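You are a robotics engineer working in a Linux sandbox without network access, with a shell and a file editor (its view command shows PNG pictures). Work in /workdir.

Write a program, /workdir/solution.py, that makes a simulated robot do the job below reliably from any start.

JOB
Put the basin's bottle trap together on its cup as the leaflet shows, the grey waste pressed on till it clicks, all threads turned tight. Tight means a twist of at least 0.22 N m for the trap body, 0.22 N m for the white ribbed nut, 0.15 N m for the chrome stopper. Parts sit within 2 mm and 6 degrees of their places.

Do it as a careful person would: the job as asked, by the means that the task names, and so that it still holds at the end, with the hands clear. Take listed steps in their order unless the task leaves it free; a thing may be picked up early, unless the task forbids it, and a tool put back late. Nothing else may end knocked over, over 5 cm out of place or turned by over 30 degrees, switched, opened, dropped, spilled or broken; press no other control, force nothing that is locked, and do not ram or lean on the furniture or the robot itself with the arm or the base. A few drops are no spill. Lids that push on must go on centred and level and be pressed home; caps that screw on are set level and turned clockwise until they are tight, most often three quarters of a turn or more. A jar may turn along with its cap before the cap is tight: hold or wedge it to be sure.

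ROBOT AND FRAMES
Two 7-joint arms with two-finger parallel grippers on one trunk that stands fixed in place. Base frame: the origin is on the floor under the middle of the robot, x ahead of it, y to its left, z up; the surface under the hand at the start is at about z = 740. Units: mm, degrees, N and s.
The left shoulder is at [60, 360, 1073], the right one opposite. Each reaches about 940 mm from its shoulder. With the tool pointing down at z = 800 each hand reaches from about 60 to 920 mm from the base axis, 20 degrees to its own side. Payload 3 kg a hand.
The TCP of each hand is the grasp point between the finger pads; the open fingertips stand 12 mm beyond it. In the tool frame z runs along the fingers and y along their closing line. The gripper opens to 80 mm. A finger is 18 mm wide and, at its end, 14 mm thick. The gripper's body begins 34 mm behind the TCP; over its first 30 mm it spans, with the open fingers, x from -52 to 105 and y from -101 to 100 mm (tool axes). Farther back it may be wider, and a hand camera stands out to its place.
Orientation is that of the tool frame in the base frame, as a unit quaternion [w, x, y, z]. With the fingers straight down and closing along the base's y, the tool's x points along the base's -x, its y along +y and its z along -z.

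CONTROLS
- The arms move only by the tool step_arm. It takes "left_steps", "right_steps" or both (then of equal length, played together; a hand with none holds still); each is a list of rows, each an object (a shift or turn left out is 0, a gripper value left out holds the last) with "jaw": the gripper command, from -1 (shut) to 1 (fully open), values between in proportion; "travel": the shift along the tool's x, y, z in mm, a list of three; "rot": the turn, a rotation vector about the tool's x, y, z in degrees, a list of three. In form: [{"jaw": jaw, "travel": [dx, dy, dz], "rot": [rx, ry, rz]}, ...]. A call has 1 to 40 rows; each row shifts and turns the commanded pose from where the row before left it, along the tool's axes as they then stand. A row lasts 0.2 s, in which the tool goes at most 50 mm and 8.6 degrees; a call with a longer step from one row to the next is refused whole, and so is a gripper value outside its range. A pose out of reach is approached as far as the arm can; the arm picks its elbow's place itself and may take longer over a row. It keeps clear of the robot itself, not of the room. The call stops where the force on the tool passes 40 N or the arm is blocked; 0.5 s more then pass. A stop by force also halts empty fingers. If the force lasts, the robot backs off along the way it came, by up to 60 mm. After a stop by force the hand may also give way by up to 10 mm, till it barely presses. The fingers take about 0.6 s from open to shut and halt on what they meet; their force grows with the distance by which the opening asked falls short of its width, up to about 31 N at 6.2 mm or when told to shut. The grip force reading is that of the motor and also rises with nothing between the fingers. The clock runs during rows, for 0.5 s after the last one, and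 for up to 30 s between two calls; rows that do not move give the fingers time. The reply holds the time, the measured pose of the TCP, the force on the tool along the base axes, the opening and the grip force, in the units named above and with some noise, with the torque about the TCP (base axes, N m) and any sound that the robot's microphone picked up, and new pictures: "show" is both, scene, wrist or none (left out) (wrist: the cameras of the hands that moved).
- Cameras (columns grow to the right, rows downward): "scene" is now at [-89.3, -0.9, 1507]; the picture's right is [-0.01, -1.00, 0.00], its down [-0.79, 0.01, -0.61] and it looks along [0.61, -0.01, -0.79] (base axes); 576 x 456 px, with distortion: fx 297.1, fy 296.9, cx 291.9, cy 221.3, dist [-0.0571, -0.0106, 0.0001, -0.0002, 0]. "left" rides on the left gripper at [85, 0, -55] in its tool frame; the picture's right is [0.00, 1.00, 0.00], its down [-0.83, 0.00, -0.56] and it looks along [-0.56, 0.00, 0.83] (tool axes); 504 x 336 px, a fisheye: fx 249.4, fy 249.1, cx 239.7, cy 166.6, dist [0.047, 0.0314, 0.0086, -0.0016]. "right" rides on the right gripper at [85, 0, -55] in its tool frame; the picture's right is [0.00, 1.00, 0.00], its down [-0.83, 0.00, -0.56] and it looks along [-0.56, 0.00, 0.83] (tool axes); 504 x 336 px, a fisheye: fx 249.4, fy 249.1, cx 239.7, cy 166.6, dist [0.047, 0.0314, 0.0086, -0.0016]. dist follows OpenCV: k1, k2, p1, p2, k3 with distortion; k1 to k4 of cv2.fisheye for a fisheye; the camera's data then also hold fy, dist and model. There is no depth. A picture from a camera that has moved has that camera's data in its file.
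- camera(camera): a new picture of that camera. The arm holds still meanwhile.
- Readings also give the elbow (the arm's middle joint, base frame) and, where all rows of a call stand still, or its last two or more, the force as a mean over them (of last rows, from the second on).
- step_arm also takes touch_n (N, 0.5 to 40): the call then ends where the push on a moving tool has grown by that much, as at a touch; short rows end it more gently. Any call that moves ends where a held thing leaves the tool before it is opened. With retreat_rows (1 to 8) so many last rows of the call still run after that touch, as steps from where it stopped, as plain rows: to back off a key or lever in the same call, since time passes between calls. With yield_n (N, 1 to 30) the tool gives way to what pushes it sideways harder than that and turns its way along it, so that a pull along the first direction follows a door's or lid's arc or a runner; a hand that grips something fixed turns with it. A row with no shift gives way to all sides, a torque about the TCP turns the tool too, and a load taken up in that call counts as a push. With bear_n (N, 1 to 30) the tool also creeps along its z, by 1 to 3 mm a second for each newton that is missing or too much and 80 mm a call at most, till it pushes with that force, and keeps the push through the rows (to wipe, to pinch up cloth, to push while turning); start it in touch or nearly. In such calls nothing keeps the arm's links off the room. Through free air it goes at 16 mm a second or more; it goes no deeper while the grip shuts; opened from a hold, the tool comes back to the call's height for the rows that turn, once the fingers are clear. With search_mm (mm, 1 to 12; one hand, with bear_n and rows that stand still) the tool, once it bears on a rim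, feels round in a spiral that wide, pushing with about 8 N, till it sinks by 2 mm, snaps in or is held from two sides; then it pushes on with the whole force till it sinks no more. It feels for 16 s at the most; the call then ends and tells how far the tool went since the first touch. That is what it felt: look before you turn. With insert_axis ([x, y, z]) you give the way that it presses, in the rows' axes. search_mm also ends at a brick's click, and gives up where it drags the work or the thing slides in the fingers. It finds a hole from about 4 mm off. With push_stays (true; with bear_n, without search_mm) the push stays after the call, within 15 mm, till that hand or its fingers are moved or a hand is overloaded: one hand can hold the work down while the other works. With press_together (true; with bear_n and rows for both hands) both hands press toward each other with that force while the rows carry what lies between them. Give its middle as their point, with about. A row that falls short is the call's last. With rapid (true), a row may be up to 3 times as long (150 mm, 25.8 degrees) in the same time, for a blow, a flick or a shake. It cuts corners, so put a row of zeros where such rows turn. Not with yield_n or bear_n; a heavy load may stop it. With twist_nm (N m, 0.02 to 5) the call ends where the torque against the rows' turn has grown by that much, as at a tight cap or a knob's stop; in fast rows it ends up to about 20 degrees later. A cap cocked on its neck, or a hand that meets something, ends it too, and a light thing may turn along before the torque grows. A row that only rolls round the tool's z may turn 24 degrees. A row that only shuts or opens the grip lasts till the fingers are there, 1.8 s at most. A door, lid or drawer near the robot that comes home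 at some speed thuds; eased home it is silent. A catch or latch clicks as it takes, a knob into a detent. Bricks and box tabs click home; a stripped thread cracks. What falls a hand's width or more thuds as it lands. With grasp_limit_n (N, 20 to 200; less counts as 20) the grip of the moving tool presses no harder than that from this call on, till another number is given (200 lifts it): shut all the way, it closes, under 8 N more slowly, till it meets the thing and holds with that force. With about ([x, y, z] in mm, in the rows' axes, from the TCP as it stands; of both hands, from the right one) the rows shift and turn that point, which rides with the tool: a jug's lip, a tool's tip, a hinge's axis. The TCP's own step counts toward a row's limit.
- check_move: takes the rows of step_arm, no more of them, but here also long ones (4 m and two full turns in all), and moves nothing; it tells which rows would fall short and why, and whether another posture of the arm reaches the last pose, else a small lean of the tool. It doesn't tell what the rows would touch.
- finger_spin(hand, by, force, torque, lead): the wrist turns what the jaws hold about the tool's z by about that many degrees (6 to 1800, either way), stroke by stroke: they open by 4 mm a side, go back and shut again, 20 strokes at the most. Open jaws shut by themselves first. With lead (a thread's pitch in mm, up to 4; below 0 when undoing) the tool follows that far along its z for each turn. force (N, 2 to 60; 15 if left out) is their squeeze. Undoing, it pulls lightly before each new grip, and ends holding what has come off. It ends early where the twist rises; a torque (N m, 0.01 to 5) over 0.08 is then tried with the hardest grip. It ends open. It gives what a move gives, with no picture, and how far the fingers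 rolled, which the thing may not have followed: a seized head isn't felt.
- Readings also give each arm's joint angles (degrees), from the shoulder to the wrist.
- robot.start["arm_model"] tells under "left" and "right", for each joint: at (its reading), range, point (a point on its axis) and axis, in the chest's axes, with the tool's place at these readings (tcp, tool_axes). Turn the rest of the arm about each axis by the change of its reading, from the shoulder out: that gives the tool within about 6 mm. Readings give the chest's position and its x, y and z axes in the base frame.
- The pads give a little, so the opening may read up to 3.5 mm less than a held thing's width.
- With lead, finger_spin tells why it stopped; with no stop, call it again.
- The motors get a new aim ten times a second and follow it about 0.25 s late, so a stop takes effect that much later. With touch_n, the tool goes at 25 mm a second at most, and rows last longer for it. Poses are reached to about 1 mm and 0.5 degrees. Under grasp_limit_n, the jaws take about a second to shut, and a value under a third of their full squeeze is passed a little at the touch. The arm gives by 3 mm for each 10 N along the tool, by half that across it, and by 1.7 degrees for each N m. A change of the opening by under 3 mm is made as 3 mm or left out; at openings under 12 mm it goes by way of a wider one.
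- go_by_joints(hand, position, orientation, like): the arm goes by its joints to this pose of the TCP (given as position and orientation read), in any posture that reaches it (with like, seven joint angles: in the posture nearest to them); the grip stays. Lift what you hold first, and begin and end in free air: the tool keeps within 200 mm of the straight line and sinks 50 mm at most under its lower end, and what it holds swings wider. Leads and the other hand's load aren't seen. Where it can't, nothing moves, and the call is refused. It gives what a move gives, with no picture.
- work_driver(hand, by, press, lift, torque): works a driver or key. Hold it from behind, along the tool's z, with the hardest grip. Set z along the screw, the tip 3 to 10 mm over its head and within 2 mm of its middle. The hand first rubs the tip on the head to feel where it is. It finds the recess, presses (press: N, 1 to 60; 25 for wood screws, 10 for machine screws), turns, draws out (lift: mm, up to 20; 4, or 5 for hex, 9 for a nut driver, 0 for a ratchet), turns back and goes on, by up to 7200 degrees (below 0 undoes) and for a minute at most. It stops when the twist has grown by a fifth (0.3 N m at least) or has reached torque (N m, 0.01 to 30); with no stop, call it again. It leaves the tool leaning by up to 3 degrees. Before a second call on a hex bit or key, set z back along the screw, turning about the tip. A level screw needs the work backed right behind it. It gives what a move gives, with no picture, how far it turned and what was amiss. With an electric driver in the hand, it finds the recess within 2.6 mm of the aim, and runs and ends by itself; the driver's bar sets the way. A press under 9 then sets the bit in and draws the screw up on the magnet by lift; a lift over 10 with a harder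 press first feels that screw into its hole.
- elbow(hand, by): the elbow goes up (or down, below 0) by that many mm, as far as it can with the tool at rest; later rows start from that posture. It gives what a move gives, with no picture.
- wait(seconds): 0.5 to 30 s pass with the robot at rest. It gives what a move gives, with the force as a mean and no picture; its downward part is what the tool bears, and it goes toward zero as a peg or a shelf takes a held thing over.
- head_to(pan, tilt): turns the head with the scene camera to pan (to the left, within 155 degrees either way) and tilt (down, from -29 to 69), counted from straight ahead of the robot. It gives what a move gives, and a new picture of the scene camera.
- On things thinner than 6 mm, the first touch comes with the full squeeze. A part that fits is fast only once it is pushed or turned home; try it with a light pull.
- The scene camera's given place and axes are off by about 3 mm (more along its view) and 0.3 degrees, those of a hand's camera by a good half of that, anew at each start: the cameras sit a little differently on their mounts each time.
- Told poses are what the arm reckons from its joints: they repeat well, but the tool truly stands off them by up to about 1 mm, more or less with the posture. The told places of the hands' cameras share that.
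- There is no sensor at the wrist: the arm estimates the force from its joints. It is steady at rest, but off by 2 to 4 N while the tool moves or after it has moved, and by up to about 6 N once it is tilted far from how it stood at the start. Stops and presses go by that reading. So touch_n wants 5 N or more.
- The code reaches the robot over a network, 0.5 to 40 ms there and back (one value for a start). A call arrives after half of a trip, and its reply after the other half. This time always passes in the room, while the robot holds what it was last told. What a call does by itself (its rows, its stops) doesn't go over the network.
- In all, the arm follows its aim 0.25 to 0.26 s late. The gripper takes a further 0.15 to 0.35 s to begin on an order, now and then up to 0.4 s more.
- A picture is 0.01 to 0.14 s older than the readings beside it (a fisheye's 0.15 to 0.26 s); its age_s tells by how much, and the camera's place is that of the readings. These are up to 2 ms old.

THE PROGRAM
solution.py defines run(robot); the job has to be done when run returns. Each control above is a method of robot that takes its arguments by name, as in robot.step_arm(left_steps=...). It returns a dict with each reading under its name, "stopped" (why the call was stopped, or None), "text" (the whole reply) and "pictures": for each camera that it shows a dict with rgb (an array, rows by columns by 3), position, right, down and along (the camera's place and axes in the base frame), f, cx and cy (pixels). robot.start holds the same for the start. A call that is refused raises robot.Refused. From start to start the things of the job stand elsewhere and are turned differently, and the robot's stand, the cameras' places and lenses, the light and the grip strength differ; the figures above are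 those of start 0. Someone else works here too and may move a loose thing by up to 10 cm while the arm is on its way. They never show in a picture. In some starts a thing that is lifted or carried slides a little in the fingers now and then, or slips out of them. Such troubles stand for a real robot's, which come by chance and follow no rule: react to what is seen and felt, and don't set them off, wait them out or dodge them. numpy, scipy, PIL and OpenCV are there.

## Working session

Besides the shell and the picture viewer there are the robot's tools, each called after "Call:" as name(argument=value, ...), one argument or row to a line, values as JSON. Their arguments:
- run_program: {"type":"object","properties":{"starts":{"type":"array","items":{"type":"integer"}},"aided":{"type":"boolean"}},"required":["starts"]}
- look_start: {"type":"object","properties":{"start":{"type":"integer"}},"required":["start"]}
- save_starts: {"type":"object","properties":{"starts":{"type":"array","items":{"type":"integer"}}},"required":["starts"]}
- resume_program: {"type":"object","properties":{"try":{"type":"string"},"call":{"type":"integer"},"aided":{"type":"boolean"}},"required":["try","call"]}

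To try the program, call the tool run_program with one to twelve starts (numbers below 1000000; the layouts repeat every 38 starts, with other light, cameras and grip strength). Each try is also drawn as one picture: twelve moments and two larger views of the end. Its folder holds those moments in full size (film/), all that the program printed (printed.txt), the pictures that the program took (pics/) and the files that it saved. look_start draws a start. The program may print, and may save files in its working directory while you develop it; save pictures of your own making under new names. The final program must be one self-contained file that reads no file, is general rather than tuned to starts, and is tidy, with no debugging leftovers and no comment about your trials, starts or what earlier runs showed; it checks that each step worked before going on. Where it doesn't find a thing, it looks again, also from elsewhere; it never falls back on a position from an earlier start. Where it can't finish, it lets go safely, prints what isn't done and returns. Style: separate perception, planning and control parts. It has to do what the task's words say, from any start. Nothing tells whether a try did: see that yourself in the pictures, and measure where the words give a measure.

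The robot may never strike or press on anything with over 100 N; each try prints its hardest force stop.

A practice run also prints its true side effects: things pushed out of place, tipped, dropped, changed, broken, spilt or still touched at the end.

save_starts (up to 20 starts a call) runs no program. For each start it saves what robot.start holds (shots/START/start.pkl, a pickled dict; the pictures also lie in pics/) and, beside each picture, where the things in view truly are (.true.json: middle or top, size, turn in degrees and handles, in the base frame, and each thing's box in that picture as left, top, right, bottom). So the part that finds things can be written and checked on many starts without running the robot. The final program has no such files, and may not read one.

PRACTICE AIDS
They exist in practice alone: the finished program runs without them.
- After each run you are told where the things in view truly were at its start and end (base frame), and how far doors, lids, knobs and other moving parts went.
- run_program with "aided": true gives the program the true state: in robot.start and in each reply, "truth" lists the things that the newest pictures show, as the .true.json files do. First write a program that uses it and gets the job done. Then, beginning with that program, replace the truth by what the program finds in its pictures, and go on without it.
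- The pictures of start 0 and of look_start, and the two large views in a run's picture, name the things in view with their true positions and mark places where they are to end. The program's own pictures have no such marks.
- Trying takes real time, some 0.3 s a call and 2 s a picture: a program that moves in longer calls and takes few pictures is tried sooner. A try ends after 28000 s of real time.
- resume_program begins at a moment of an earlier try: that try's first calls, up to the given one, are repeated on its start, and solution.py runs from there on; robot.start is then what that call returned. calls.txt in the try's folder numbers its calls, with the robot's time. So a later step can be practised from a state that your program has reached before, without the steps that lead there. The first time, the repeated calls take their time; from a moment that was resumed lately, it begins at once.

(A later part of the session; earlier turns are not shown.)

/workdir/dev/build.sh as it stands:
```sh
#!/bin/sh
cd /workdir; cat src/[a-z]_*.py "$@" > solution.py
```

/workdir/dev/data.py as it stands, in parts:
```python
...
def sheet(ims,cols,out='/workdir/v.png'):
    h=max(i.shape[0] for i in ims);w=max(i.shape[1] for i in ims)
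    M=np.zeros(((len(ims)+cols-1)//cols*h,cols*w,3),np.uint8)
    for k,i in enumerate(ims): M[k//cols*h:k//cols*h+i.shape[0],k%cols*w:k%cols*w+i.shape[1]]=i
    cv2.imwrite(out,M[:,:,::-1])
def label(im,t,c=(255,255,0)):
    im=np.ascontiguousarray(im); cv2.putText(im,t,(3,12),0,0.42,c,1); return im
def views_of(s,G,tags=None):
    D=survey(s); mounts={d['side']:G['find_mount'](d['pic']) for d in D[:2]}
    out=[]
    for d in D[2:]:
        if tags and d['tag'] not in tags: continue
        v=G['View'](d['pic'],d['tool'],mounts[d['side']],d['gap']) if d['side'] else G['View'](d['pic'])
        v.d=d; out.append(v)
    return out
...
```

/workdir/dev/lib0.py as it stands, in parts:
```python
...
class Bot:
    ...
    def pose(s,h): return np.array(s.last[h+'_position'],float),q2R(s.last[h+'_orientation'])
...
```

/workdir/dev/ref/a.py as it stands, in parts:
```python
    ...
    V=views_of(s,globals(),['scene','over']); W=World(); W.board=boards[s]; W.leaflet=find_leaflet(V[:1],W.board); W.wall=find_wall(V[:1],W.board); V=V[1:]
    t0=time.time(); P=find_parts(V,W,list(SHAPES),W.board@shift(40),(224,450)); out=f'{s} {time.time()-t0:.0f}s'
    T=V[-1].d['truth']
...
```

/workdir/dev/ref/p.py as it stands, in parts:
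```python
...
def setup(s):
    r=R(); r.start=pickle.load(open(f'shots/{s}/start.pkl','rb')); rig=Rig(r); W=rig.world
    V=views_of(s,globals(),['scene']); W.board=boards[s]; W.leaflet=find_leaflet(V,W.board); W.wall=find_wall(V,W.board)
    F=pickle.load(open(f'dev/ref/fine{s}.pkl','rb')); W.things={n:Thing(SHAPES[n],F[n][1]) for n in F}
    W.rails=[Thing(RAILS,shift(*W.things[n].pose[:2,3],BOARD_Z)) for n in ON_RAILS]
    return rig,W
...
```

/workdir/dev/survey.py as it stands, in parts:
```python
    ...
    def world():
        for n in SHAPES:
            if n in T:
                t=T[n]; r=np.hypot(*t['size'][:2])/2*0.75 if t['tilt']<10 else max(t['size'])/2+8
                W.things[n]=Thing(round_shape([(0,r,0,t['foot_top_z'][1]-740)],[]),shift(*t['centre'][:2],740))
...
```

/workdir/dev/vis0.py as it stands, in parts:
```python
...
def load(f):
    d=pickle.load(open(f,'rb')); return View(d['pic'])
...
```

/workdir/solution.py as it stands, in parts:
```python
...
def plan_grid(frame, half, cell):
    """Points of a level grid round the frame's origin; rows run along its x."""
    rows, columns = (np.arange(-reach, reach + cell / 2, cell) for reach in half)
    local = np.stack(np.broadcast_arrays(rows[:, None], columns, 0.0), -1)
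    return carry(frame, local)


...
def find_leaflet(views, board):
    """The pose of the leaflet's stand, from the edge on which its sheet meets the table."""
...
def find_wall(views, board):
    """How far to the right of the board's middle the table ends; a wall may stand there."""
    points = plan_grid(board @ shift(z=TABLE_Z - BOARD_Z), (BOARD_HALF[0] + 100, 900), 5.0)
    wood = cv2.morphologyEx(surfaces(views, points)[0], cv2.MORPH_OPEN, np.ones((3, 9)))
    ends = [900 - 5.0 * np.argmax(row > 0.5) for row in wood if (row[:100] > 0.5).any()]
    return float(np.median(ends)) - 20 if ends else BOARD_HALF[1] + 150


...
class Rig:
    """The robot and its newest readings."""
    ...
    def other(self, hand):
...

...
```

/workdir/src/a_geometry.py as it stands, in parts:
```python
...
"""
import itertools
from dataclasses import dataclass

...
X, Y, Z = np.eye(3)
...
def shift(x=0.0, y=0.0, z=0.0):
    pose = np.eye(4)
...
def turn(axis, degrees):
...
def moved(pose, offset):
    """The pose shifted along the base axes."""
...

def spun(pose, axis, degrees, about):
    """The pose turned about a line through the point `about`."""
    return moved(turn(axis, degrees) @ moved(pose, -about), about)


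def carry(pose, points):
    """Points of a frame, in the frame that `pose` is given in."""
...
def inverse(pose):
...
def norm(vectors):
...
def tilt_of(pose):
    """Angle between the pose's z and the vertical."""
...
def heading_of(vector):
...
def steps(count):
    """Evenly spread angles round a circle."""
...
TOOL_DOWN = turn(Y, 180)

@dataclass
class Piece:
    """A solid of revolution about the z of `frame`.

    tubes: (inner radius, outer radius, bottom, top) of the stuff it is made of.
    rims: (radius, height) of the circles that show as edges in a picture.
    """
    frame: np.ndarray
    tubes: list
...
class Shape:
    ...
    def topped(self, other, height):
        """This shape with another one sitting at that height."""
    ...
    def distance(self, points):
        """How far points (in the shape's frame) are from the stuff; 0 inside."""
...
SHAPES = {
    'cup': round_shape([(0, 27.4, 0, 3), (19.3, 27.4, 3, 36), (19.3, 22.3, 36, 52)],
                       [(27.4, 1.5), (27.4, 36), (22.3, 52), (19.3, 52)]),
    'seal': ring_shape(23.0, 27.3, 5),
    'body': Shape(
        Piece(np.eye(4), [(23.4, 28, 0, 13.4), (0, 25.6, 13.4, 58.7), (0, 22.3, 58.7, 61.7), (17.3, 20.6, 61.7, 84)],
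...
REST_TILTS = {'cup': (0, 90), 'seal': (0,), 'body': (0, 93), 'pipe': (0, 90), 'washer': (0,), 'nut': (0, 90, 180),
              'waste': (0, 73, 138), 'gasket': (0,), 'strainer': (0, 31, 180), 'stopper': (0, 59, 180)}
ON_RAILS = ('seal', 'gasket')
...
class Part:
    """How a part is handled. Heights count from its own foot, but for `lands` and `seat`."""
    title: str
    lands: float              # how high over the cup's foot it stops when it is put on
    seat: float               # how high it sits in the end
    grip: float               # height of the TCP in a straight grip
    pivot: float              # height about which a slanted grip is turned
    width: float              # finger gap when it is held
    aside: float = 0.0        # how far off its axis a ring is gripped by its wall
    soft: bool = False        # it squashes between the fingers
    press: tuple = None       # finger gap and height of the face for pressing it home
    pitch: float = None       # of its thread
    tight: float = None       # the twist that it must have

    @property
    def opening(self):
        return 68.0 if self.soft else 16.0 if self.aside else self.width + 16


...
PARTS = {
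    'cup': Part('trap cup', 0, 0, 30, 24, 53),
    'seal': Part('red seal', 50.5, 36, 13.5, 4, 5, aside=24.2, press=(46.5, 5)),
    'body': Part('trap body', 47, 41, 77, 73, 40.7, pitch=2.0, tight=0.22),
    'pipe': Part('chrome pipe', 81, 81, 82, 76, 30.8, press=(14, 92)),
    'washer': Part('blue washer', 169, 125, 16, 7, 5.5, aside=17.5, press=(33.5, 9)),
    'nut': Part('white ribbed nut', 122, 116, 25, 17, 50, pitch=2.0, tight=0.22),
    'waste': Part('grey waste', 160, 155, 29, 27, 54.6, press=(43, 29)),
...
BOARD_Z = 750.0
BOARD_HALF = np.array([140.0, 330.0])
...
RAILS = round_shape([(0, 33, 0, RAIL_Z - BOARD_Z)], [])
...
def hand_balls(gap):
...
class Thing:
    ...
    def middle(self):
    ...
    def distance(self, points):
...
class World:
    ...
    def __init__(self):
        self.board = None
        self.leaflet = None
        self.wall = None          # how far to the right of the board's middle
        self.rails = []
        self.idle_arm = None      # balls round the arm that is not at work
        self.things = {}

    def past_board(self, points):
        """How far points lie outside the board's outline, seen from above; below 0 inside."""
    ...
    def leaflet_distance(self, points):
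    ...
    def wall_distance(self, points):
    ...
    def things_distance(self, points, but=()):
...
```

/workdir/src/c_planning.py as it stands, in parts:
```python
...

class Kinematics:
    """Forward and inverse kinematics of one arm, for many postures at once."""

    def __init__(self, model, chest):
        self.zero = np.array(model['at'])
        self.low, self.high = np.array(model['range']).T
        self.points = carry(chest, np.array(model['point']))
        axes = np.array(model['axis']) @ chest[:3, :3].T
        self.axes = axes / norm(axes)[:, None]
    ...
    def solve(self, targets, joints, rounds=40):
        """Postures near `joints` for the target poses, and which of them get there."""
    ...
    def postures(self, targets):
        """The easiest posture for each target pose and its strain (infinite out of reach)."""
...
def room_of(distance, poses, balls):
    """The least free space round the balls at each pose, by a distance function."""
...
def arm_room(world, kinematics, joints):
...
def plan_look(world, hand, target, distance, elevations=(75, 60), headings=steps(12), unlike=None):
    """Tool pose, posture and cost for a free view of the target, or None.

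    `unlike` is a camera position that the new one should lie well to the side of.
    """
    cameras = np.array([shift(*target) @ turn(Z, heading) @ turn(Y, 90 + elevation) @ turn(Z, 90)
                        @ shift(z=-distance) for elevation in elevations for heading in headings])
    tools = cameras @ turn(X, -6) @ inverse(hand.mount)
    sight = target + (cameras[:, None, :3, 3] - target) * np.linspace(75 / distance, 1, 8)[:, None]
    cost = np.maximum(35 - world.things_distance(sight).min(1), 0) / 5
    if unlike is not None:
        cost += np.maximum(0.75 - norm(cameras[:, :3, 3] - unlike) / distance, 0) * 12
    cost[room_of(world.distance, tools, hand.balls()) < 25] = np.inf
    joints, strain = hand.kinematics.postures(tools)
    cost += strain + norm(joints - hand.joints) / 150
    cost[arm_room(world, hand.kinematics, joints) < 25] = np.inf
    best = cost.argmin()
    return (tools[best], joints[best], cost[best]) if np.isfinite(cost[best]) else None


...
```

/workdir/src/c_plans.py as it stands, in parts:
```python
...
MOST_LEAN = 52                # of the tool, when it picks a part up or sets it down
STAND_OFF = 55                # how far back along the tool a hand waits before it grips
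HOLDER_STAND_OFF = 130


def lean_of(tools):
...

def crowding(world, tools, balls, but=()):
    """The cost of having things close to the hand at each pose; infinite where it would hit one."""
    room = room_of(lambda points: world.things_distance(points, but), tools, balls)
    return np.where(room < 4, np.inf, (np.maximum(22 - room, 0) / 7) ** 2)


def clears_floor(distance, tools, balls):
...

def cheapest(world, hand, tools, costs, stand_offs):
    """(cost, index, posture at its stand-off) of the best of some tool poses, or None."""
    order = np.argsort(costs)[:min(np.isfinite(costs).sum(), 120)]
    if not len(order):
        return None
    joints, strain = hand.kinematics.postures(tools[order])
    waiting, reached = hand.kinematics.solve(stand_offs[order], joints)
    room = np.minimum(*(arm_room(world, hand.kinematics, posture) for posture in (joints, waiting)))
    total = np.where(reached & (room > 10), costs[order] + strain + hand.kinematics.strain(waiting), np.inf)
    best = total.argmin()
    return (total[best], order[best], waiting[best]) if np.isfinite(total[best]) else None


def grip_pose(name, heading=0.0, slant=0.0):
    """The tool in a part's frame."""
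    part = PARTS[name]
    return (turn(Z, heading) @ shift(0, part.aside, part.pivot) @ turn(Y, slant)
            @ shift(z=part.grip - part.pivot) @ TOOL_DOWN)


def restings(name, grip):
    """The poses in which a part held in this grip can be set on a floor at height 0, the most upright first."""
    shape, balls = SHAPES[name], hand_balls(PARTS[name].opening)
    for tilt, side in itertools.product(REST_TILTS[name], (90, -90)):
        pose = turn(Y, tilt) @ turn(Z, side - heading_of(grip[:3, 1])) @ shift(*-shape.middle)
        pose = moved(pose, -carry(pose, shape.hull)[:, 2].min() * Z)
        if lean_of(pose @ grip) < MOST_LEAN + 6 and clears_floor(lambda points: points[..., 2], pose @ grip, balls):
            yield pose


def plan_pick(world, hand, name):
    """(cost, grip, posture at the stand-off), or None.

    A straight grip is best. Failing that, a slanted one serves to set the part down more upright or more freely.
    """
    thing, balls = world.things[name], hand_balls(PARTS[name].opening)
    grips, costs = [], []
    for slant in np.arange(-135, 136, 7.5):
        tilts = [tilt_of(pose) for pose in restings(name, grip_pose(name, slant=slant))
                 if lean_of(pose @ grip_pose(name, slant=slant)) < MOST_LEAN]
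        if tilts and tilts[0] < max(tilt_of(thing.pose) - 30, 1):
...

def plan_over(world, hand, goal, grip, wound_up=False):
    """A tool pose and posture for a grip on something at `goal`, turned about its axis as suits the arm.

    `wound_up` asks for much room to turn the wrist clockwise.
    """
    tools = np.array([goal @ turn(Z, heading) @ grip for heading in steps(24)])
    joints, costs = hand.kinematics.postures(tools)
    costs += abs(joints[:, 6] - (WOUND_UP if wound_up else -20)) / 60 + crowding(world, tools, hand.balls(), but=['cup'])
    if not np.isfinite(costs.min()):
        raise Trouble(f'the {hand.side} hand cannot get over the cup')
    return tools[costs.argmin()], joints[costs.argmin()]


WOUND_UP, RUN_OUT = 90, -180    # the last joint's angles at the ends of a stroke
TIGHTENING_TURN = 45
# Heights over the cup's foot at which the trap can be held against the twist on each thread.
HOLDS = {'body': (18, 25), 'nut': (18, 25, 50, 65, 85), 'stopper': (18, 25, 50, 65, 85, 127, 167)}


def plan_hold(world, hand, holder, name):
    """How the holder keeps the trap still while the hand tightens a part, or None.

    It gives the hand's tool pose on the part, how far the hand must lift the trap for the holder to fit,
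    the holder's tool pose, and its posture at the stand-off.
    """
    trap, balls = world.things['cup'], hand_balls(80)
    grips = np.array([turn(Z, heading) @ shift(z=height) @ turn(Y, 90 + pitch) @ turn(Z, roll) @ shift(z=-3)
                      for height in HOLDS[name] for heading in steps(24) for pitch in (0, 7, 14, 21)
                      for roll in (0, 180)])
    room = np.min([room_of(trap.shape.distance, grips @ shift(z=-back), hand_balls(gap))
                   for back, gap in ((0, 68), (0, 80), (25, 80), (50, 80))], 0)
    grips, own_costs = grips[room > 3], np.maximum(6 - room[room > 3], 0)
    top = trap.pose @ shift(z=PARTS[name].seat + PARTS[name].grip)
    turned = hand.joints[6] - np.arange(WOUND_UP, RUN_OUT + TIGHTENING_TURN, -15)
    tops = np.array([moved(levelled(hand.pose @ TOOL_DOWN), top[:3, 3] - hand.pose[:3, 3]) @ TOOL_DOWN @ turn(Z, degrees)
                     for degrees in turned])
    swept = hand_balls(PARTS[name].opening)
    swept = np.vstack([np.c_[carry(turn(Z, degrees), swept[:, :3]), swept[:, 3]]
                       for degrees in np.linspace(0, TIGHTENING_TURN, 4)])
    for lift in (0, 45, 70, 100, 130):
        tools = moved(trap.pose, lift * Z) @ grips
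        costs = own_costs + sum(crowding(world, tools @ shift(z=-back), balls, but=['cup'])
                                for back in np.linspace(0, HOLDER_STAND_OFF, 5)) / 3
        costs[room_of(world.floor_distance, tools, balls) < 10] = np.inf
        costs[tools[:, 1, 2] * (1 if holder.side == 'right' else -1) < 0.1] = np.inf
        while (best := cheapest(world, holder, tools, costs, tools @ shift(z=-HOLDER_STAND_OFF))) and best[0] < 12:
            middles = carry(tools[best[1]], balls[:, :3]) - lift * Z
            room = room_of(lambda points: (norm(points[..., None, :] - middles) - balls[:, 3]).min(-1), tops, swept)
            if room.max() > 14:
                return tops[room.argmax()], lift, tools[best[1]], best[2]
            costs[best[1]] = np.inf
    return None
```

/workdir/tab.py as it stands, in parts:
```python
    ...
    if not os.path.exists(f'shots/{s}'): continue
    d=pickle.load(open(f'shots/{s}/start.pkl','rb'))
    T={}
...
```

```bash
cd /workdir; export OMP_NUM_THREADS=1 OPENBLAS_NUM_THREADS=1; cat > /tmp/q.py <<'E'
import sys; a=sys.argv[1:]; sys.argv=sys.argv[:1]
exec(open('/tmp/p.py').read())
def why(world,hand,name):
    thing, balls = world.things[name], hand_balls(PARTS[name].opening)
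    grips=np.array([grip_pose(name,h,s) for s in np.arange(-135,136,7.5) for h in steps(36)]); sl=np.repeat(np.arange(-135,136,7.5),36)
    tools=thing.pose@grips
    ok=(lean_of(tools)<MOST_LEAN)&(abs(tools[:,2,1])<0.45); out=[]
    def rep(t): out.append(f'{t}:{ok.sum()}'+(f'(min|sl|{abs(sl[ok]).min():.0f})' if ok.any() else ''))
    rep('fair')
    ok&=clears_floor(world.floor_distance,tools,balls); rep('floor')
    for back in (0,15,35,55): ok&=room_of(thing.distance,tools@shift(z=-back),balls)>=0.5
    rep('self')
    for back in (0,15,35,55): ok&=np.isfinite(crowding(world,tools@shift(z=-back),balls,[name]))&np.isfinite(crowding(world,moved(tools,back*Z),balls,[name]))
    rep('crowd')
    if ok.any():
        j,st=hand.kinematics.postures(tools[ok]); ok[ok]=np.isfinite(st)&(arm_room(world,hand.kinematics,j)>10)
    rep('reach'); return ' '.join(out)
for x in a:
    s,n=x.split(':'); rig,W=setup(int(s)); t=W.things[n]
    for m in list(PARTS)[1:list(PARTS).index(n)]: W.things.pop(m,None)
    print(x,t.middle.round(),'tilt %.0f hd %.0f past %.0f'%(tilt_of(t.pose),heading_of(t.pose[:3,2]),W.past_board(t.middle)))
    for h in rig.hands: print('   ',h.side,why(W,h,n))
E
python /tmp/q.py 1:waste 2:body 3:body 5:strainer 6:body 10:body 16:body 16:pipe 17:body 20:stopper 21:body 22:body 22:waste 23:waste 26:body 26:waste 30:body 33:body 35:pipe 36:stopper 4:stopper 12:strainer
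```

```text
1:waste [832.  29. 769.] tilt 15 hd 11 past 24
    left fair:486(min|sl|0) floor:408(min|sl|0) self:408(min|sl|0) crowd:249(min|sl|0) reach:56(min|sl|30)
    right fair:486(min|sl|0) floor:408(min|sl|0) self:408(min|sl|0) crowd:249(min|sl|0) reach:32(min|sl|38)
2:body [782. 301. 774.] tilt 98 hd -52 past 4
    left fair:144(min|sl|52) floor:93(min|sl|52) self:71(min|sl|52) crowd:32(min|sl|68) reach:24(min|sl|75)
    right fair:144(min|sl|52) floor:93(min|sl|52) self:71(min|sl|52) crowd:32(min|sl|68) reach:0
3:body [676. 358. 776.] tilt 93 hd 13 past -12
    left fair:152(min|sl|45) floor:127(min|sl|45) self:100(min|sl|45) crowd:47(min|sl|68) reach:47(min|sl|68)
    right fair:152(min|sl|45) floor:127(min|sl|45) self:100(min|sl|45) crowd:47(min|sl|68) reach:0
5:strainer [808.  42. 752.] tilt 31 hd -0 past 8
    left fair:318(min|sl|0) floor:54(min|sl|0) self:54(min|sl|0) crowd:54(min|sl|0) reach:17(min|sl|38)
    right fair:318(min|sl|0) floor:54(min|sl|0) self:54(min|sl|0) crowd:54(min|sl|0) reach:5(min|sl|52)
6:body [880.  63. 766.] tilt 93 hd 110 past 27
    left fair:152(min|sl|45) floor:54(min|sl|45) self:44(min|sl|45) crowd:2(min|sl|98) reach:0
    right fair:152(min|sl|45) floor:54(min|sl|45) self:44(min|sl|45) crowd:2(min|sl|98) reach:0
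10:body [420. 386. 770.] tilt 102 hd 119 past 23
    left fair:116(min|sl|52) floor:70(min|sl|52) self:55(min|sl|52) crowd:55(min|sl|52) reach:54(min|sl|52)
    right fair:116(min|sl|52) floor:70(min|sl|52) self:55(min|sl|52) crowd:55(min|sl|52) reach:1(min|sl|105)
16:body [816. 161. 777.] tilt 94 hd -82 past -1
    left fair:128(min|sl|45) floor:96(min|sl|45) self:76(min|sl|45) crowd:58(min|sl|45) reach:28(min|sl|75)
    right fair:128(min|sl|45) floor:96(min|sl|45) self:76(min|sl|45) crowd:58(min|sl|45) reach:0
16:pipe [873.  10. 786.] tilt 0 hd -131 past 29
    left fair:468(min|sl|0) floor:468(min|sl|0) self:468(min|sl|0) crowd:450(min|sl|0) reach:43(min|sl|30)
    right fair:468(min|sl|0) floor:468(min|sl|0) self:468(min|sl|0) crowd:450(min|sl|0) reach:28(min|sl|30)
17:body [646. 118. 777.] tilt 93 hd 21 past -93
    left fair:152(min|sl|45) floor:96(min|sl|45) self:74(min|sl|45) crowd:74(min|sl|45) reach:71(min|sl|45)
    right fair:152(min|sl|45) floor:96(min|sl|45) self:74(min|sl|45) crowd:74(min|sl|45) reach:32(min|sl|90)
20:stopper [758. 195. 756.] tilt 59 hd 14 past 10
    left fair:160(min|sl|8) floor:75(min|sl|8) self:75(min|sl|8) crowd:47(min|sl|30) reach:43(min|sl|38)
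    right fair:160(min|sl|8) floor:75(min|sl|8) self:75(min|sl|8) crowd:47(min|sl|30) reach:0
21:body [759.  93. 776.] tilt 93 hd -57 past -34
    left fair:130(min|sl|45) floor:100(min|sl|45) self:81(min|sl|45) crowd:80(min|sl|45) reach:33(min|sl|75)
    right fair:130(min|sl|45) floor:100(min|sl|45) self:81(min|sl|45) crowd:80(min|sl|45) reach:18(min|sl|75)
22:body [707. 202. 770.] tilt 104 hd 71 past 15
    left fair:112(min|sl|52) floor:49(min|sl|52) self:37(min|sl|52) crowd:37(min|sl|52) reach:37(min|sl|52)
    right fair:112(min|sl|52) floor:49(min|sl|52) self:37(min|sl|52) crowd:37(min|sl|52) reach:0
22:waste [ 786. -106.  762.] tilt 138 hd 8 past 67
    left fair:104(min|sl|90) floor:30(min|sl|90) self:30(min|sl|90) crowd:4(min|sl|135) reach:0
    right fair:104(min|sl|90) floor:30(min|sl|90) self:30(min|sl|90) crowd:4(min|sl|135) reach:4(min|sl|135)
23:waste [ 754. -278.  761.] tilt 138 hd -19 past 76
    left fair:114(min|sl|90) floor:33(min|sl|90) self:33(min|sl|90) crowd:6(min|sl|128) reach:0
    right fair:114(min|sl|90) floor:33(min|sl|90) self:33(min|sl|90) crowd:6(min|sl|128) reach:6(min|sl|128)
26:body [723. 166. 770.] tilt 105 hd -25 past 25
    left fair:110(min|sl|60) floor:59(min|sl|60) self:44(min|sl|60) crowd:27(min|sl|75) reach:23(min|sl|82)
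    right fair:110(min|sl|60) floor:59(min|sl|60) self:44(min|sl|60) crowd:27(min|sl|75) reach:0
26:waste [ 486. -339.  762.] tilt 138 hd -89 past 71
    left fair:106(min|sl|90) floor:33(min|sl|90) self:33(min|sl|90) crowd:13(min|sl|120) reach:0
    right fair:106(min|sl|90) floor:33(min|sl|90) self:33(min|sl|90) crowd:13(min|sl|120) reach:11(min|sl|120)
30:body [677. 242. 778.] tilt 93 hd -26 past -93
    left fair:128(min|sl|45) floor:108(min|sl|45) self:84(min|sl|45) crowd:79(min|sl|45) reach:74(min|sl|60)
    right fair:128(min|sl|45) floor:108(min|sl|45) self:84(min|sl|45) crowd:79(min|sl|45) reach:4(min|sl|105)
33:body [650. 155. 776.] tilt 93 hd -23 past -61
    left fair:130(min|sl|45) floor:96(min|sl|45) self:76(min|sl|45) crowd:75(min|sl|45) reach:68(min|sl|60)
    right fair:130(min|sl|45) floor:96(min|sl|45) self:76(min|sl|45) crowd:75(min|sl|45) reach:30(min|sl|68)
35:pipe [ 814. -332.  756.] tilt 90 hd 175 past 60
    left fair:130(min|sl|45) floor:48(min|sl|45) self:44(min|sl|45) crowd:0 reach:0
    right fair:130(min|sl|45) floor:48(min|sl|45) self:44(min|sl|45) crowd:0 reach:0
36:stopper [835.  -9. 762.] tilt 0 hd -176 past -6
    left fair:468(min|sl|0) floor:378(min|sl|0) self:378(min|sl|0) crowd:374(min|sl|0) reach:41(min|sl|22)
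    right fair:468(min|sl|0) floor:378(min|sl|0) self:378(min|sl|0) crowd:374(min|sl|0) reach:53(min|sl|22)
4:stopper [666. -11. 762.] tilt 0 hd -119 past -92
    left fair:468(min|sl|0) floor:396(min|sl|0) self:396(min|sl|0) crowd:294(min|sl|0) reach:249(min|sl|0)
    right fair:468(min|sl|0) floor:396(min|sl|0) self:396(min|sl|0) crowd:294(min|sl|0) reach:273(min|sl|0)
12:strainer [650.  22. 756.] tilt 0 hd 61 past -63
    left fair:468(min|sl|0) floor:331(min|sl|0) self:331(min|sl|0) crowd:317(min|sl|0) reach:306(min|sl|0)
    right fair:468(min|sl|0) floor:331(min|sl|0) self:331(min|sl|0) crowd:317(min|sl|0) reach:292(min|sl|0)
```

```bash
cd /workdir; export OMP_NUM_THREADS=1 OPENBLAS_NUM_THREADS=1; cat > /tmp/q2.py <<'E'
import sys; sys.argv=sys.argv[:1]
exec(open('/tmp/p.py').read())
rig,W=setup(4); name='stopper'; tr=W.things['cup']; tr.pose=shift(563,-58,750)
for m in list(PARTS)[1:-1]: W.things.pop(m); tr.shape=tr.shape.topped(SHAPES[m],PARTS[m].seat)
th=W.things[name]; balls=hand_balls(PARTS[name].opening)
tools=th.pose@np.array([grip_pose(name,h) for h in steps(12)])
print(room_of(lambda p:W.things_distance(p,[name]),tools,balls).round())
print(room_of(tr.distance,tools,balls).round())
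print(room_of(W.leaflet_distance,tools,balls).round())
for h in rig.hands:
    j,s=h.kinematics.postures(tools); print(s.round(1),arm_room(W,h.kinematics,j).round())
print(W.leaflet[:3,3])
E
python /tmp/q2.py
```

```text
[-31. -15.  -6. -23.  -9.  -7. -31. -15.   8.  -2.  11.  -7.]
[-31. -15.  -6. -23.  -9.  -7. -31. -15.   8.  -2.  11.  -7.]
[ 81. 108. 122.  97.  76.  73.  81.  77.  70.  84.  76.  73.]
[0.  0.  0.  0.  0.  1.3 0.3 0.  0.  0.  0.  0. ] [-18. -18. -18. -19. -24. -31.  -5. -15. -18. -18. -19. -19.]
[0.  0.  0.  0.  0.  0.  0.  0.  0.  0.  1.1 0.4] [-33. -32. -32. -32. -32. -32. -32. -32. -31. -29. -25. -30.]
[823.50439972 150.8630774  740.        ]
```

```bash
cd /workdir; export OMP_NUM_THREADS=1 OPENBLAS_NUM_THREADS=1; cat > /tmp/q3.py <<'E'
import sys; sys.argv=sys.argv[:1]
exec(open('/tmp/p.py').read())
ims=[]
for s,n in ((6,'body'),(35,'pipe'),(22,'waste')):
    rig,W=setup(s); t=W.things[n]
    print(s,n,t.middle.round(),'leaflet',W.leaflet[:3,3].round(),heading_of(W.leaflet[:3,0]).round(),W.leaflet_distance(t.middle).round(),'wall',W.wall_distance(t.middle).round(), 'outlet',t.pose[:3,0].round(2))
    V=views_of(s,globals(),['scene',n])
    ims+=[label(cv2.resize((255*(v.rgb/255)**0.7).astype(np.uint8),(504,336)),f'{s}') for v in V[:3]]
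sheet(ims,3)
E
python /tmp/q3.py
```

```text
6 body [880.  63. 766.] leaflet [944. 187. 740.] 2.0 62.0 wall 574.0 outlet [-0.94 -0.33  0.07]
35 pipe [ 814. -332.  756.] leaflet [949. -82. 740.] -23.0 63.0 wall 409.0 outlet [-0.   -0.05 -1.  ]
22 waste [ 786. -106.  762.] leaflet [ 831. -112.  740.] 13.0 37.0 wall 450.0 outlet [-0.75 -0.01 -0.67]
```

View /workdir/v.png

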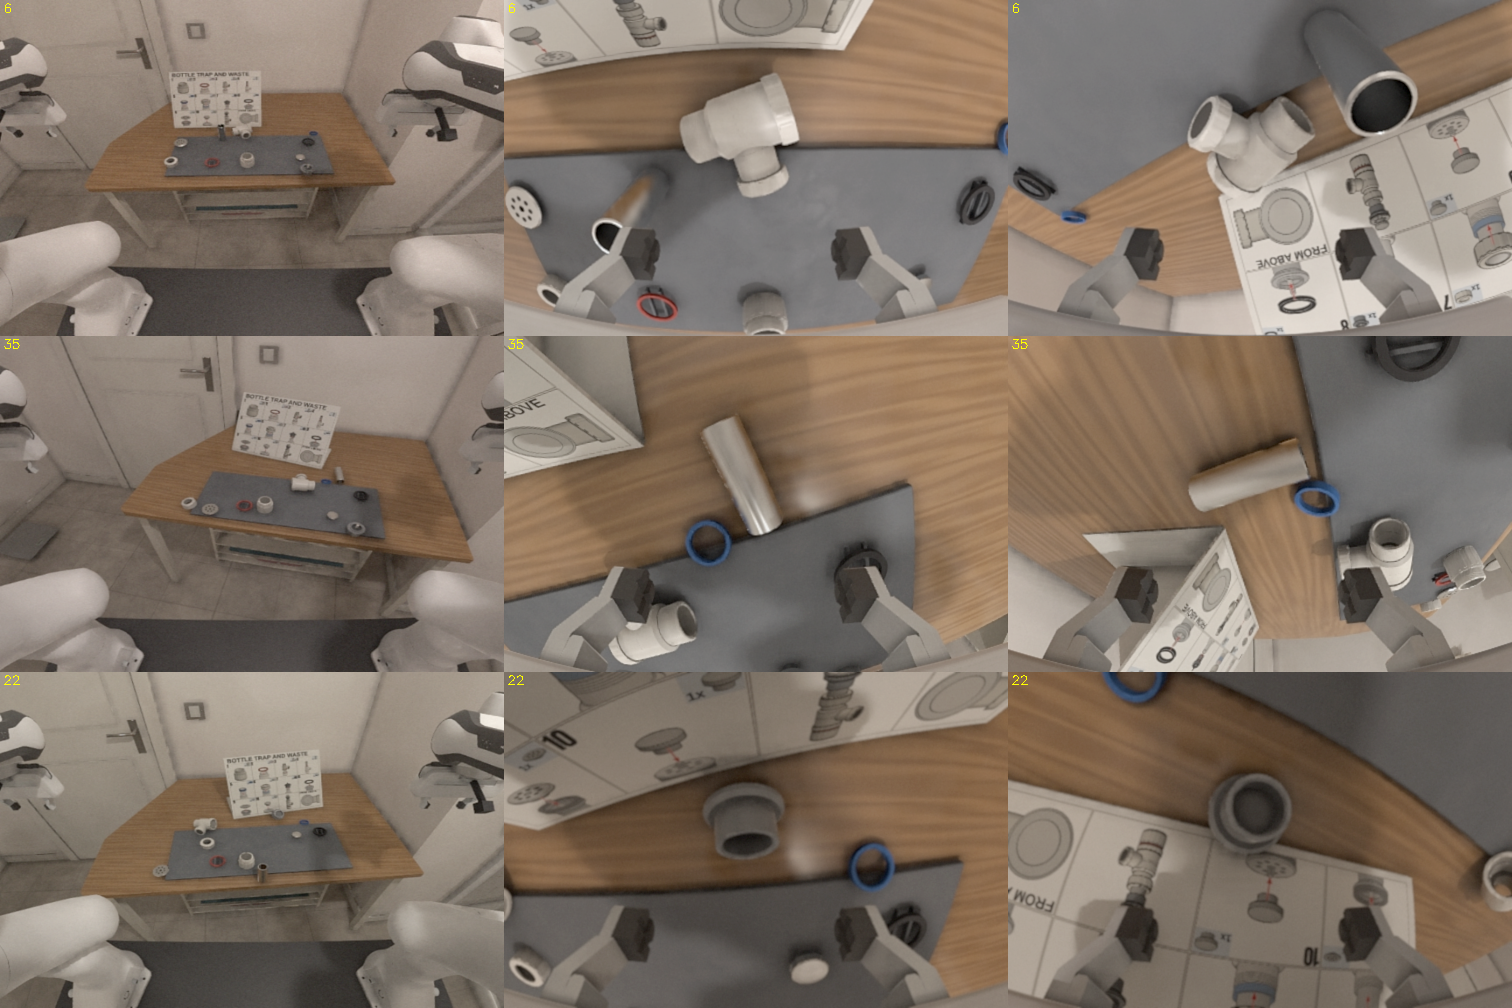

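```bash
cd /workdir; python - <<'E'
import re
def sub(f,a,b):
    s=open(f).read(); assert s.count(a)==1,(f,a,s.count(a)); open(f,'w').write(s.replace(a,b))
g='src/a_geometry.py'
sub(g,'import itertools\n','import copy\nimport functools\nimport itertools\n')
sub(g,"""    'body': Part('trap body', 47, 41, 77, 73, 40.7, pitch=2.0, tight=0.22),
    'pipe': Part('chrome pipe', 81, 81, 82, 76, 30.8, press=(14, 92)),
    'washer': Part('blue washer', 169, 125, 16, 7, 5.5, aside=17.5, press=(33.5, 9)),
    'nut': Part('white ribbed nut', 122, 116, 25, 17, 50, pitch=2.0, tight=0.22),""",
"""    'body': Part('trap body', 47, 41, 77, 73, 40.7, pitch=2.0, tight=0.22,
                 spare_handles=(shift(51, 0, 36.5) @ turn(Y, 90),)),
    'pipe': Part('chrome pipe', 81, 81, 82, 76, 30.8, press=(14, 92), spare_handles=(shift(z=46),)),
    'washer': Part('blue washer', 169, 125, 16, 7, 5.5, aside=17.5, press=(34.5, 9)),
    'nut': Part('white ribbed nut', 122, 116, 26, 17, 50, pitch=2.0, tight=0.22),""")
sub(g,'press=(46.5, 5)','press=(47.5, 5)')
sub(g,"    tight: float = None       # the twist that it must have\n","    tight: float = None       # the twist that it must have\n    spare_handles: tuple = ()  # other round places by which it can be moved\n")
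sub(g,"""        self.things = {}

""","""        self.things = {}          # by name; 'cup' is the trap as far as it is built

    def but_with(self, name, thing):
        \"\"\"The world as it would be with a thing in another place, and neither arm in the way.\"\"\"
        world = copy.copy(self)
        world.things, world.idle_arm = {**self.things, name: thing}, None
        return world

""")
p='src/c_planning.py'
sub(p,"class Kinematics:",'''@dataclass
class Plan:
    cost: float
    tool: np.ndarray          # the pose that the tool is to take
    joints: np.ndarray        # the posture in which the arm arrives there, or at a stand-off before it


class Kinematics:''')
sub(p,'"""Tool pose, posture and cost for a free view of the target, or None.','"""A Plan for a free view of the target, or None.')
sub(p,"return (tools[best], joints[best], cost[best]) if","return Plan(cost[best], tools[best], joints[best]) if")
s=open('src/c_plans.py').read()
a=s.index('def cheapest('); b=s.index('def plan_over(')
s=s[:a]+'''def cheapest(world, hand, tools, costs, stand_offs):
    """The Plan for the best of some tool poses that the arm can take, or None."""
    kinematics, ranked = hand.kinematics, np.argsort(costs)[:np.isfinite(costs).sum()]
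    for first in range(0, min(len(ranked), 800), 100):
        batch = ranked[first:first + 100]
        joints, strain = kinematics.postures(tools[batch])
        waiting, reached = kinematics.solve(stand_offs[batch], joints)
        room = np.minimum(arm_room(world, kinematics, joints), arm_room(world, kinematics, waiting))
        total = np.where(reached & (room > 10), costs[batch] + strain + kinematics.strain(waiting), np.inf)
        best = total.argmin()
        if np.isfinite(total[best]):
            return Plan(total[best], tools[batch[best]], waiting[best])
    return None


def straight_grip(name):
    """The tool in a part's frame when it holds the part from above."""
    return shift(0, PARTS[name].aside, PARTS[name].grip) @ TOOL_DOWN


def restings(name, grips):
    """For each grip: the best pose in which to set the part on a floor at height 0, and what that costs."""
    shape, balls = SHAPES[name], hand_balls(PARTS[name].opening)
    poses, costs = np.zeros(grips.shape), np.full(len(grips), np.inf)
    for tilt, roll in itertools.product(REST_TILTS[name], (-90, 90) if name == 'body' else steps(36)):
        pose = turn(Y, tilt) @ turn(Z, roll) @ shift(*-shape.middle)
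        pose = moved(pose, -carry(pose, shape.hull)[:, 2].min() * Z)
        tools = pose @ grips
        cost = tilt / 3 + awkwardness(tools)
        better = (cost < costs) & (lean_of(tools) < MOST_LEAN + 8)
        better[better] = clears_floor(lambda points: points[..., 2], tools[better], balls)
        poses[better], costs[better] = pose, cost[better]
    return poses, costs


@functools.cache
def grip_choices(name):
    """The ways to grip a part, and what each costs in further handling.

    A straight grip is best. Any other serves to set the part down more upright or more freely.
    """
    part = PARTS[name]
    slanted = [shift(y=part.aside) @ turn(Y, slant) @ shift(z=part.grip - part.pivot) @ TOOL_DOWN
               for slant in np.arange(-180, 180, 7.5)]
    grips = np.array([handle @ turn(Z, heading) @ grip for handle in (shift(z=part.pivot), *part.spare_handles)
                      for heading in steps(36) for grip in slanted])
    grips = grips[np.min([room_of(SHAPES[name].distance, grips @ shift(z=-back), hand_balls(part.opening))
                          for back in (0, 15, 35)], 0) > 0.5]
    poses, costs = restings(name, grips)
    useful = np.isfinite(costs) & (lean_of(poses @ grips) < MOST_LEAN)
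    return grips[useful], (costs + REGRIP_COST * (lean_of(grips) > 1))[useful]


def plan_pick(world, hand, name):
    """The Plan for gripping a part where it lies, or None."""
    balls = hand_balls(PARTS[name].opening)
    grips, costs = grip_choices(name)
    tools = world.things[name].pose @ grips
    costs = costs + awkwardness(tools)
    if name == 'body':
        costs += 2 * (1 + grips[:, 0, 0])     # its outlet is best kept out of the camera's view
    fair = (lean_of(tools) < MOST_LEAN) & (abs(tools[:, 2, 1]) < 0.45)
    fair[fair] = clears_floor(world.floor_distance, tools[fair], balls)
    tools, costs = tools[fair], costs[fair]
    for back in (0, 15, 35, STAND_OFF):
        costs += crowding(world, tools @ shift(z=-back), balls, but=[name]) / 4
        costs += crowding(world, moved(tools, back * Z), balls, but=[name]) / 4
    return cheapest(world, hand, tools, costs, tools @ shift(z=-STAND_OFF))


def board_spots(world, margin):
    return plan_grid(world.board, BOARD_HALF - margin, 20).reshape(-1, 3)


def elbow_room(world, spots):
    """How far spots on the board are from everything that stands up from it."""
    distances = [world.things_distance(spots + height * Z) for height in (5, 30, 80)]
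    return np.min(distances + [rails.distance(spots) for rails in world.rails], 0)


def overshadowing(traps, height, parts):
    """The cost of having a trap of that height close to the wrist when a part is picked up."""
    wrists = parts - 0.25 * height * X
    return (np.maximum(70 + 0.55 * height - norm((wrists - traps)[..., :2]), 0) / 25) ** 2


def plan_work_spots(world, hands):
    """Spots on the board with their costs for building the trap: in easy reach of both hands, with room round them."""
    spots = board_spots(world, 50)
    spots = spots[abs(spots[:, 1]) < 200]
    costs = (np.maximum(100 - elbow_room(world, spots), 0) / 15) ** 2 + (spots[:, 1] / 120) ** 2
    height = 0
    for name, part in PARTS.items():
        if name in world.things:
            costs += overshadowing(spots, height, world.things[name].middle)
        height = max(height, part.seat + SHAPES[name].height)
    for hand in hands:
        costs += hand.kinematics.postures(np.array([shift(*spot + 270 * Z) @ TOOL_DOWN for spot in spots]))[1]
    return spots, costs


def plan_spare_spots(world, hand):
    """Spots on the board with their costs for setting the held part down."""
    reach = hand.load.shape.reach
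    spots = board_spots(world, 15 + reach * 0.8)
    room = elbow_room(world, spots) - reach
    costs = (np.maximum(60 - room, 0) / 25) ** 2 + norm(spots - hand.pose[:3, 3]) / 200
    if 'cup' in world.things:
        costs += overshadowing(world.things['cup'].middle, world.things['cup'].shape.height, spots)
    return spots, np.where(room > 0, costs, np.inf)


def plan_set_down(world, hand, name, spots, spot_costs, pickers=()):
    """The Plan for resting the held part on one of the spots, or None.

    If there are `pickers`, one of those hands is to get a good grip on it there.
    """
    grip, balls = inverse(hand.load.pose), hand_balls(PARTS[name].opening)
    (resting,), (cost,) = restings(name, grip[None])
    order = np.argsort(spot_costs)[:70]
    poses = np.array([shift(*spots[i]) @ turn(Z, heading) @ resting for i in order for heading in steps(18)])
    tools = poses @ grip
    costs = cost + np.repeat(spot_costs[order], 18) + crowding(world, tools, hand.balls())
    costs += 6 * poses[:, 0, 2]               # a lying part is best gripped with its top toward the robot
    for away in (tools, tools @ shift(z=-STAND_OFF), moved(tools, STAND_OFF * Z)):
        costs += crowding(world, away, balls) / 2
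    plans = []
    while len(plans) < 4 and (plan := cheapest(world, hand, tools, costs, moved(tools, STAND_OFF * Z))):
        if not pickers:
            return plan
        there = Thing(hand.load.shape, plan.tool @ hand.load.pose)
        picks = [plan_pick(world.but_with(name, there), picker, name) for picker in pickers]
        plan.cost += min([pick.cost for pick in picks if pick], default=200)
        plans.append(plan)
        costs[norm(poses[:, :3, 3] - there.pose[:3, 3]) < 45] = np.inf
    return min(plans, key=lambda plan: plan.cost, default=None)


'''+s[b:]
s=s.replace('''def crowding(''','''def awkwardness(tools):
    """The cost of gripping with the tool leaning, or with one finger lower than the other."""
    return (lean_of(tools) / 25) ** 2 + (tools[..., 2, 1] / 0.12) ** 2


def crowding(''').replace('HOLDER_STAND_OFF = 130\n','HOLDER_STAND_OFF = 130\nREGRIP_COST = 25\n')
a=s.index('def plan_over(')
s=s[:a]+'''WOUND_UP, RUN_OUT = 90, -180    # the last joint's angles at the ends of a stroke
TIGHTENING_TURN = 45
# Heights over the cup's foot at which the trap can be held against the twist on each thread.
HOLDS = {'body': (18, 25), 'nut': (18, 25, 50, 65, 85), 'stopper': (18, 25, 50, 65, 85, 127, 167)}


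def plan_over(world, hand, height, grip, roll=-20):
    """The Plan for a grip on something that high on the trap, with the last joint near `roll`; or None."""
    tools = np.array([world.things['cup'].pose @ shift(z=height) @ turn(Z, heading) @ grip for heading in steps(24)])
    joints, costs = hand.kinematics.postures(tools)
    costs += abs(joints[:, 6] - roll) / 60 + crowding(world, tools, hand.balls(), but=['cup'])
    best = costs.argmin()
    return Plan(costs[best], tools[best], joints[best]) if np.isfinite(costs[best]) else None


def side_grips(shape, name):
    """Grips from the side by which the trap can be held while that part is tightened, and their costs."""
    grips = np.array([turn(Z, heading) @ shift(z=height) @ turn(Y, 90 + pitch) @ turn(Z, roll) @ shift(z=-3)
                      for heading in steps(24) for height in HOLDS[name] for pitch in (0, 7, 14, 21)
                      for roll in (0, 180)])
    room = np.min([room_of(shape.distance, grips @ shift(z=-back), hand_balls(gap))
                   for back, gap in ((0, 68), (0, 80), (25, 80), (50, 80))], 0).reshape(24, -1)
    swing = range(-1, 5 if name == 'body' else 2)     # in steps of heading: the outlet turns with the body
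    room = np.min([np.roll(room, -step, 0) for step in swing], 0).ravel()
    return grips[room > 3], np.maximum(6 - room[room > 3], 0)


def plan_hold(world, hand, holder, name):
    """How the holder keeps the trap still while the hand, now over it, tightens a part; or None.

    It gives the hand's roll from where it is, how far it must lift the trap for the holder to fit,
    and the holder's Plan.
    """
    trap, balls = world.things['cup'], hand_balls(80)
    grips, grip_costs = side_grips(trap.shape, name)
    rolls = hand.joints[6] - np.arange(WOUND_UP, RUN_OUT + TIGHTENING_TURN, -15)
    top = placed(hand.pose, carry(trap.pose, (PARTS[name].seat + PARTS[name].grip) * Z[None])[0])
    tops = np.array([top @ turn(Z, roll) for roll in rolls])
    swept = hand_balls(PARTS[name].opening)
    swept = np.vstack([np.c_[carry(turn(Z, degrees), swept[:, :3]), swept[:, 3]]
                       for degrees in np.linspace(0, TIGHTENING_TURN, 4)])
    for lift in (0, 45, 70, 100, 130):
        tools = moved(trap.pose, lift * Z) @ grips
        costs = grip_costs + sum(crowding(world, tools @ shift(z=-back), balls, but=['cup'])
                                 for back in np.linspace(0, HOLDER_STAND_OFF, 5)) / 3
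        costs[room_of(world.floor_distance, tools, balls) < 10] = np.inf
        costs[tools[:, 1, 2] * (1 if holder.side == 'right' else -1) < 0.1] = np.inf
        while (plan := cheapest(world, holder, tools, costs, tools @ shift(z=-HOLDER_STAND_OFF))) and plan.cost < 12:
            middles = carry(plan.tool, balls[:, :3]) - lift * Z
            room = room_of(lambda points: (norm(points[..., None, :] - middles) - balls[:, 3]).min(-1), tops, swept)
            if room.max() > 14:
                return rolls[room.argmax()], lift, plan
            costs[(tools == plan.tool).all((1, 2))] = np.inf
    return None
'''
open('src/c_plans.py','w').write(s)
sub(g,'def spun(','''def placed(pose, position):
    """The pose with its origin put there."""
    return moved(pose, position - pose[:3, 3])


def spun(''')
E
cat > /tmp/p.py <<'E'
import sys,time,pickle; sys.path.insert(0,'dev')
exec(open('solution.py').read())
from data import *
class R: pass
boards=pickle.load(open('dev/ref/boards.pkl','rb'))
def setup(s):
    r=R(); r.start=pickle.load(open(f'shots/{s}/start.pkl','rb')); rig=Rig(r); W=rig.world
    V=views_of(s,globals(),['scene']); W.board=boards[s]; W.leaflet=find_leaflet(V,W.board); W.wall=find_wall(V,W.board)
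    F=pickle.load(open(f'dev/ref/fine{s}.pkl','rb')); W.things={n:Thing(SHAPES[n],F[n][1]) for n in F}
    W.rails=[Thing(RAILS,shift(*W.things[n].pose[:2,3],BOARD_Z)) for n in ON_RAILS]
    return rig,W
def put(h,pose,q,gap):
    h.rig.readings.update({f'{h.side}_position':pose[:3,3],f'{h.side}_orientation':np.roll(Rotation.from_matrix(pose[:3,:3]).as_quat(),1),f'{h.side}_joint angles':q,f'{h.side}_finger_gap':gap})
for s in map(int,sys.argv[1:]):
    rig,W=setup(s); out=f'{s}'; t0=time.time(); rng=np.random.default_rng(s)
    for n in PARTS:
        for k in range(5):
            plans=[(p,h) for h in rig.hands if (p:=plan_pick(W,h,n))]
            if not plans: out+=f' | {n} NOPICK t{tilt_of(W.things[n].pose):.0f}'; break
            p,h=min(plans,key=lambda x:x[0].cost); g=inverse(W.things[n].pose)@p.tool; sl=lean_of(g)
            if sl>1 or p.cost>9: out+=(f' | {n}' if k==0 else ',')+f' c{p.cost:.0f} s{sl:.0f}'
            h.load=Thing(SHAPES[n],inverse(g)); put(h,p.tool,p.joints,PARTS[n].width); th=W.things.pop(n)
            if sl<1 and n!='cup': break
            p=plan_set_down(W,h,n,*plan_work_spots(W,rig.hands)) if n=='cup' else plan_set_down(W,h,n,*plan_spare_spots(W,h),rig.hands)
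            if p is None: out+=' NOSET'; break
            if n=='cup': out+=f' {p.tool[:2,3].round()} r{elbow_room(W,(p.tool@h.load.pose)[None,:3,3])[0]:.0f}'
            W.things[n]=Thing(SHAPES[n],p.tool@h.load.pose)
            if n=='cup': break
        h.load=None
        if n=='cup': continue
        W.things.pop(n,None); tr=W.things['cup']; tr.shape=tr.shape.topped(SHAPES[n],PARTS[n].seat)
        p=plan_over(W,h,PARTS[n].seat+20,straight_grip(n),90)
        if not p: out+=f' | {n} NOOVER'; continue
        if PARTS[n].pitch:
            tr.pose=tr.pose@turn(Z,rng.uniform(0,360)); put(h,p.tool,p.joints,60)
            p=plan_hold(W,h,rig.other(h),n)
            out+=f' | {n} NOHOLD' if p is None else f' H{p[1]}/{p[2].tool[2,3]-750-p[1]:.0f}{"u" if p[2].tool[2,0]>0 else "d"}'
    print(f'{time.time()-t0:.0f}s',out,flush=True)
E
cp /tmp/p.py dev/ref/p.py; export OMP_NUM_THREADS=1 OPENBLAS_NUM_THREADS=1; sh dev/build.sh; python /tmp/p.py $(seq 0 18) > /tmp/p1.txt 2>&1 & python /tmp/p.py $(seq 19 37) > /tmp/p2.txt 2>&1; wait; cat /tmp/p1.txt /tmp/p2.txt | cut -c1-250
```

```text
12s 0 [438.  -8.] r85 | body c33 s45 H45/25u H45/25u H0/167d
13s 1 [569.  54.] r101 | body c34 s45 H45/25u H45/25u | waste c27 s30 H0/128d
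14s 2 [643.  35.] r92 | body c58 s100, c35 s45 H45/25u H45/25u H0/128d
12s 3 [478.  -1.] r129 | body c56 s90, c34 s45 H45/25u H45/25u H0/167d
11s 4 [622. 182.] r78 | body c34 s45 H45/25u H45/65u H0/167d
11s 5 [ 619. -180.] r100 | body c34 s45 H45/25u H45/50u | strainer c28 s38 H0/128d
17s 6 [624.   3.] r137 | body c62 s90, c34 s45 H45/18u | washer c26 s22 H45/66d H0/128d
10s 7 [704.  94.] r71 | body c34 s45 H45/18u H45/86d H0/128d
10s 8 [454. 157.] r117 | body c34 s45 H45/18u H45/25u H0/128d
9s 9 [553.  -0.] r101 | body c34 s45 H45/25u H45/25u H0/128d
16s 10 [524.  26.] r98 | body c57 s100, c34 s45 H45/25u H45/86d | stopper c26 s8 H0/127u
11s 11 [622. 188.] r111 | body c34 s45 H45/25u H45/25u H0/167d
12s 12 [641. 153.] r100 | body c34 s45 H45/25u H45/86d H0/128d
13s 13 [674. -38.] r104 | body c35 s45 H45/25u | pipe c25 s8 H45/86d H0/128d
8s 14 [688.  23.] r90 | body c34 s45 H100/25u H45/25u H0/128d
8s 15 [482. -96.] r89 | body c32 s38 H45/18u H45/25u H0/128d
18s 16 [690.  15.] r113 | body c63 s112, c34 s45 H45/25u | pipe c28 s30 H70/25u | stopper c26 s8 H0/128d
12s 17 [ 541. -131.] r115 | body c56 s90, c34 s45 H45/25u H45/25u H0/128d
8s 18 [696.  68.] r100 | body c34 s45 H45/25u H45/66d H0/128d
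9s 19 [ 556. -121.] r99 | body c39 s45 H45/25u H45/25u H0/167d
12s 20 [531. 116.] r113 | body c34 s45 H45/25u H45/25u | stopper c45 s60, c28 s30 H0/128d
10s 21 [644.  61.] r76 | body c57 s90, c34 s45 H45/25u H45/25u H0/128d
18s 22 [519.   1.] r99 | body c58 s100, c34 s45 H45/25u H45/25u | waste c71 s142, c53 s105, c29 s30 H0/167d
13s 23 [657. 147.] r125 | body c37 s45 H45/25u H45/25u | waste c71 s142, c53 s105, c29 s30 H0/128d
14s 24 [673.  58.] r78 | body c39 s45 H45/25u | washer c26 s22 H45/25u H0/128d
11s 25 [ 414. -154.] r105 | body c34 s45 | body NOHOLD H70/18u H0/127u
21s 26 [476.   1.] r178 | body c58 s100, c34 s45 H45/25u | washer c26 s15 H45/25u | waste c72 s150, c53 s105, c29 s30 | stopper c25 s8 H0/128d
17s 27 [708.  82.] r115 | body c34 s45 H45/25u | nut c25 s15 H45/86d H0/128d
15s 28 [620.  93.] r78 | body c34 s38 H100/18u H45/25u | stopper c25 s8 H0/128d
10s 29 [ 496. -101.] r99 | body c34 s45 H45/18u H45/65u H0/167d
11s 30 [654. -62.] r117 | body c56 s90, c34 s45 H45/25u H45/25u H0/128d
9s 31 [641. -22.] r105 | body c33 s38 H45/25u H45/25u H0/128d
13s 32 [465.  -8.] r117 | body c34 s45 H45/25u | pipe c32 s45 H45/25u H0/127u
13s 33 [ 631. -109.] r108 | body c56 s90, c34 s45 H45/25u H45/25u | stopper c28 s30 H0/128d
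8s 34 [633.  -9.] r91 | body c34 s45 | body NOHOLD H45/25u H0/128d
14s 35 [748.   7.] r107 | body c34 s45 H45/25u | pipe c55 s90, c32 s45 H45/25u H0/128d
14s 36 [573. 140.] r104 | body c34 s45 H45/25u H45/25u | stopper c27 s23 H0/127u
10s 37 [ 539. -189.] r98 | body c34 s45 H70/18u H45/65u | strainer c28 s37 H0/128d
```

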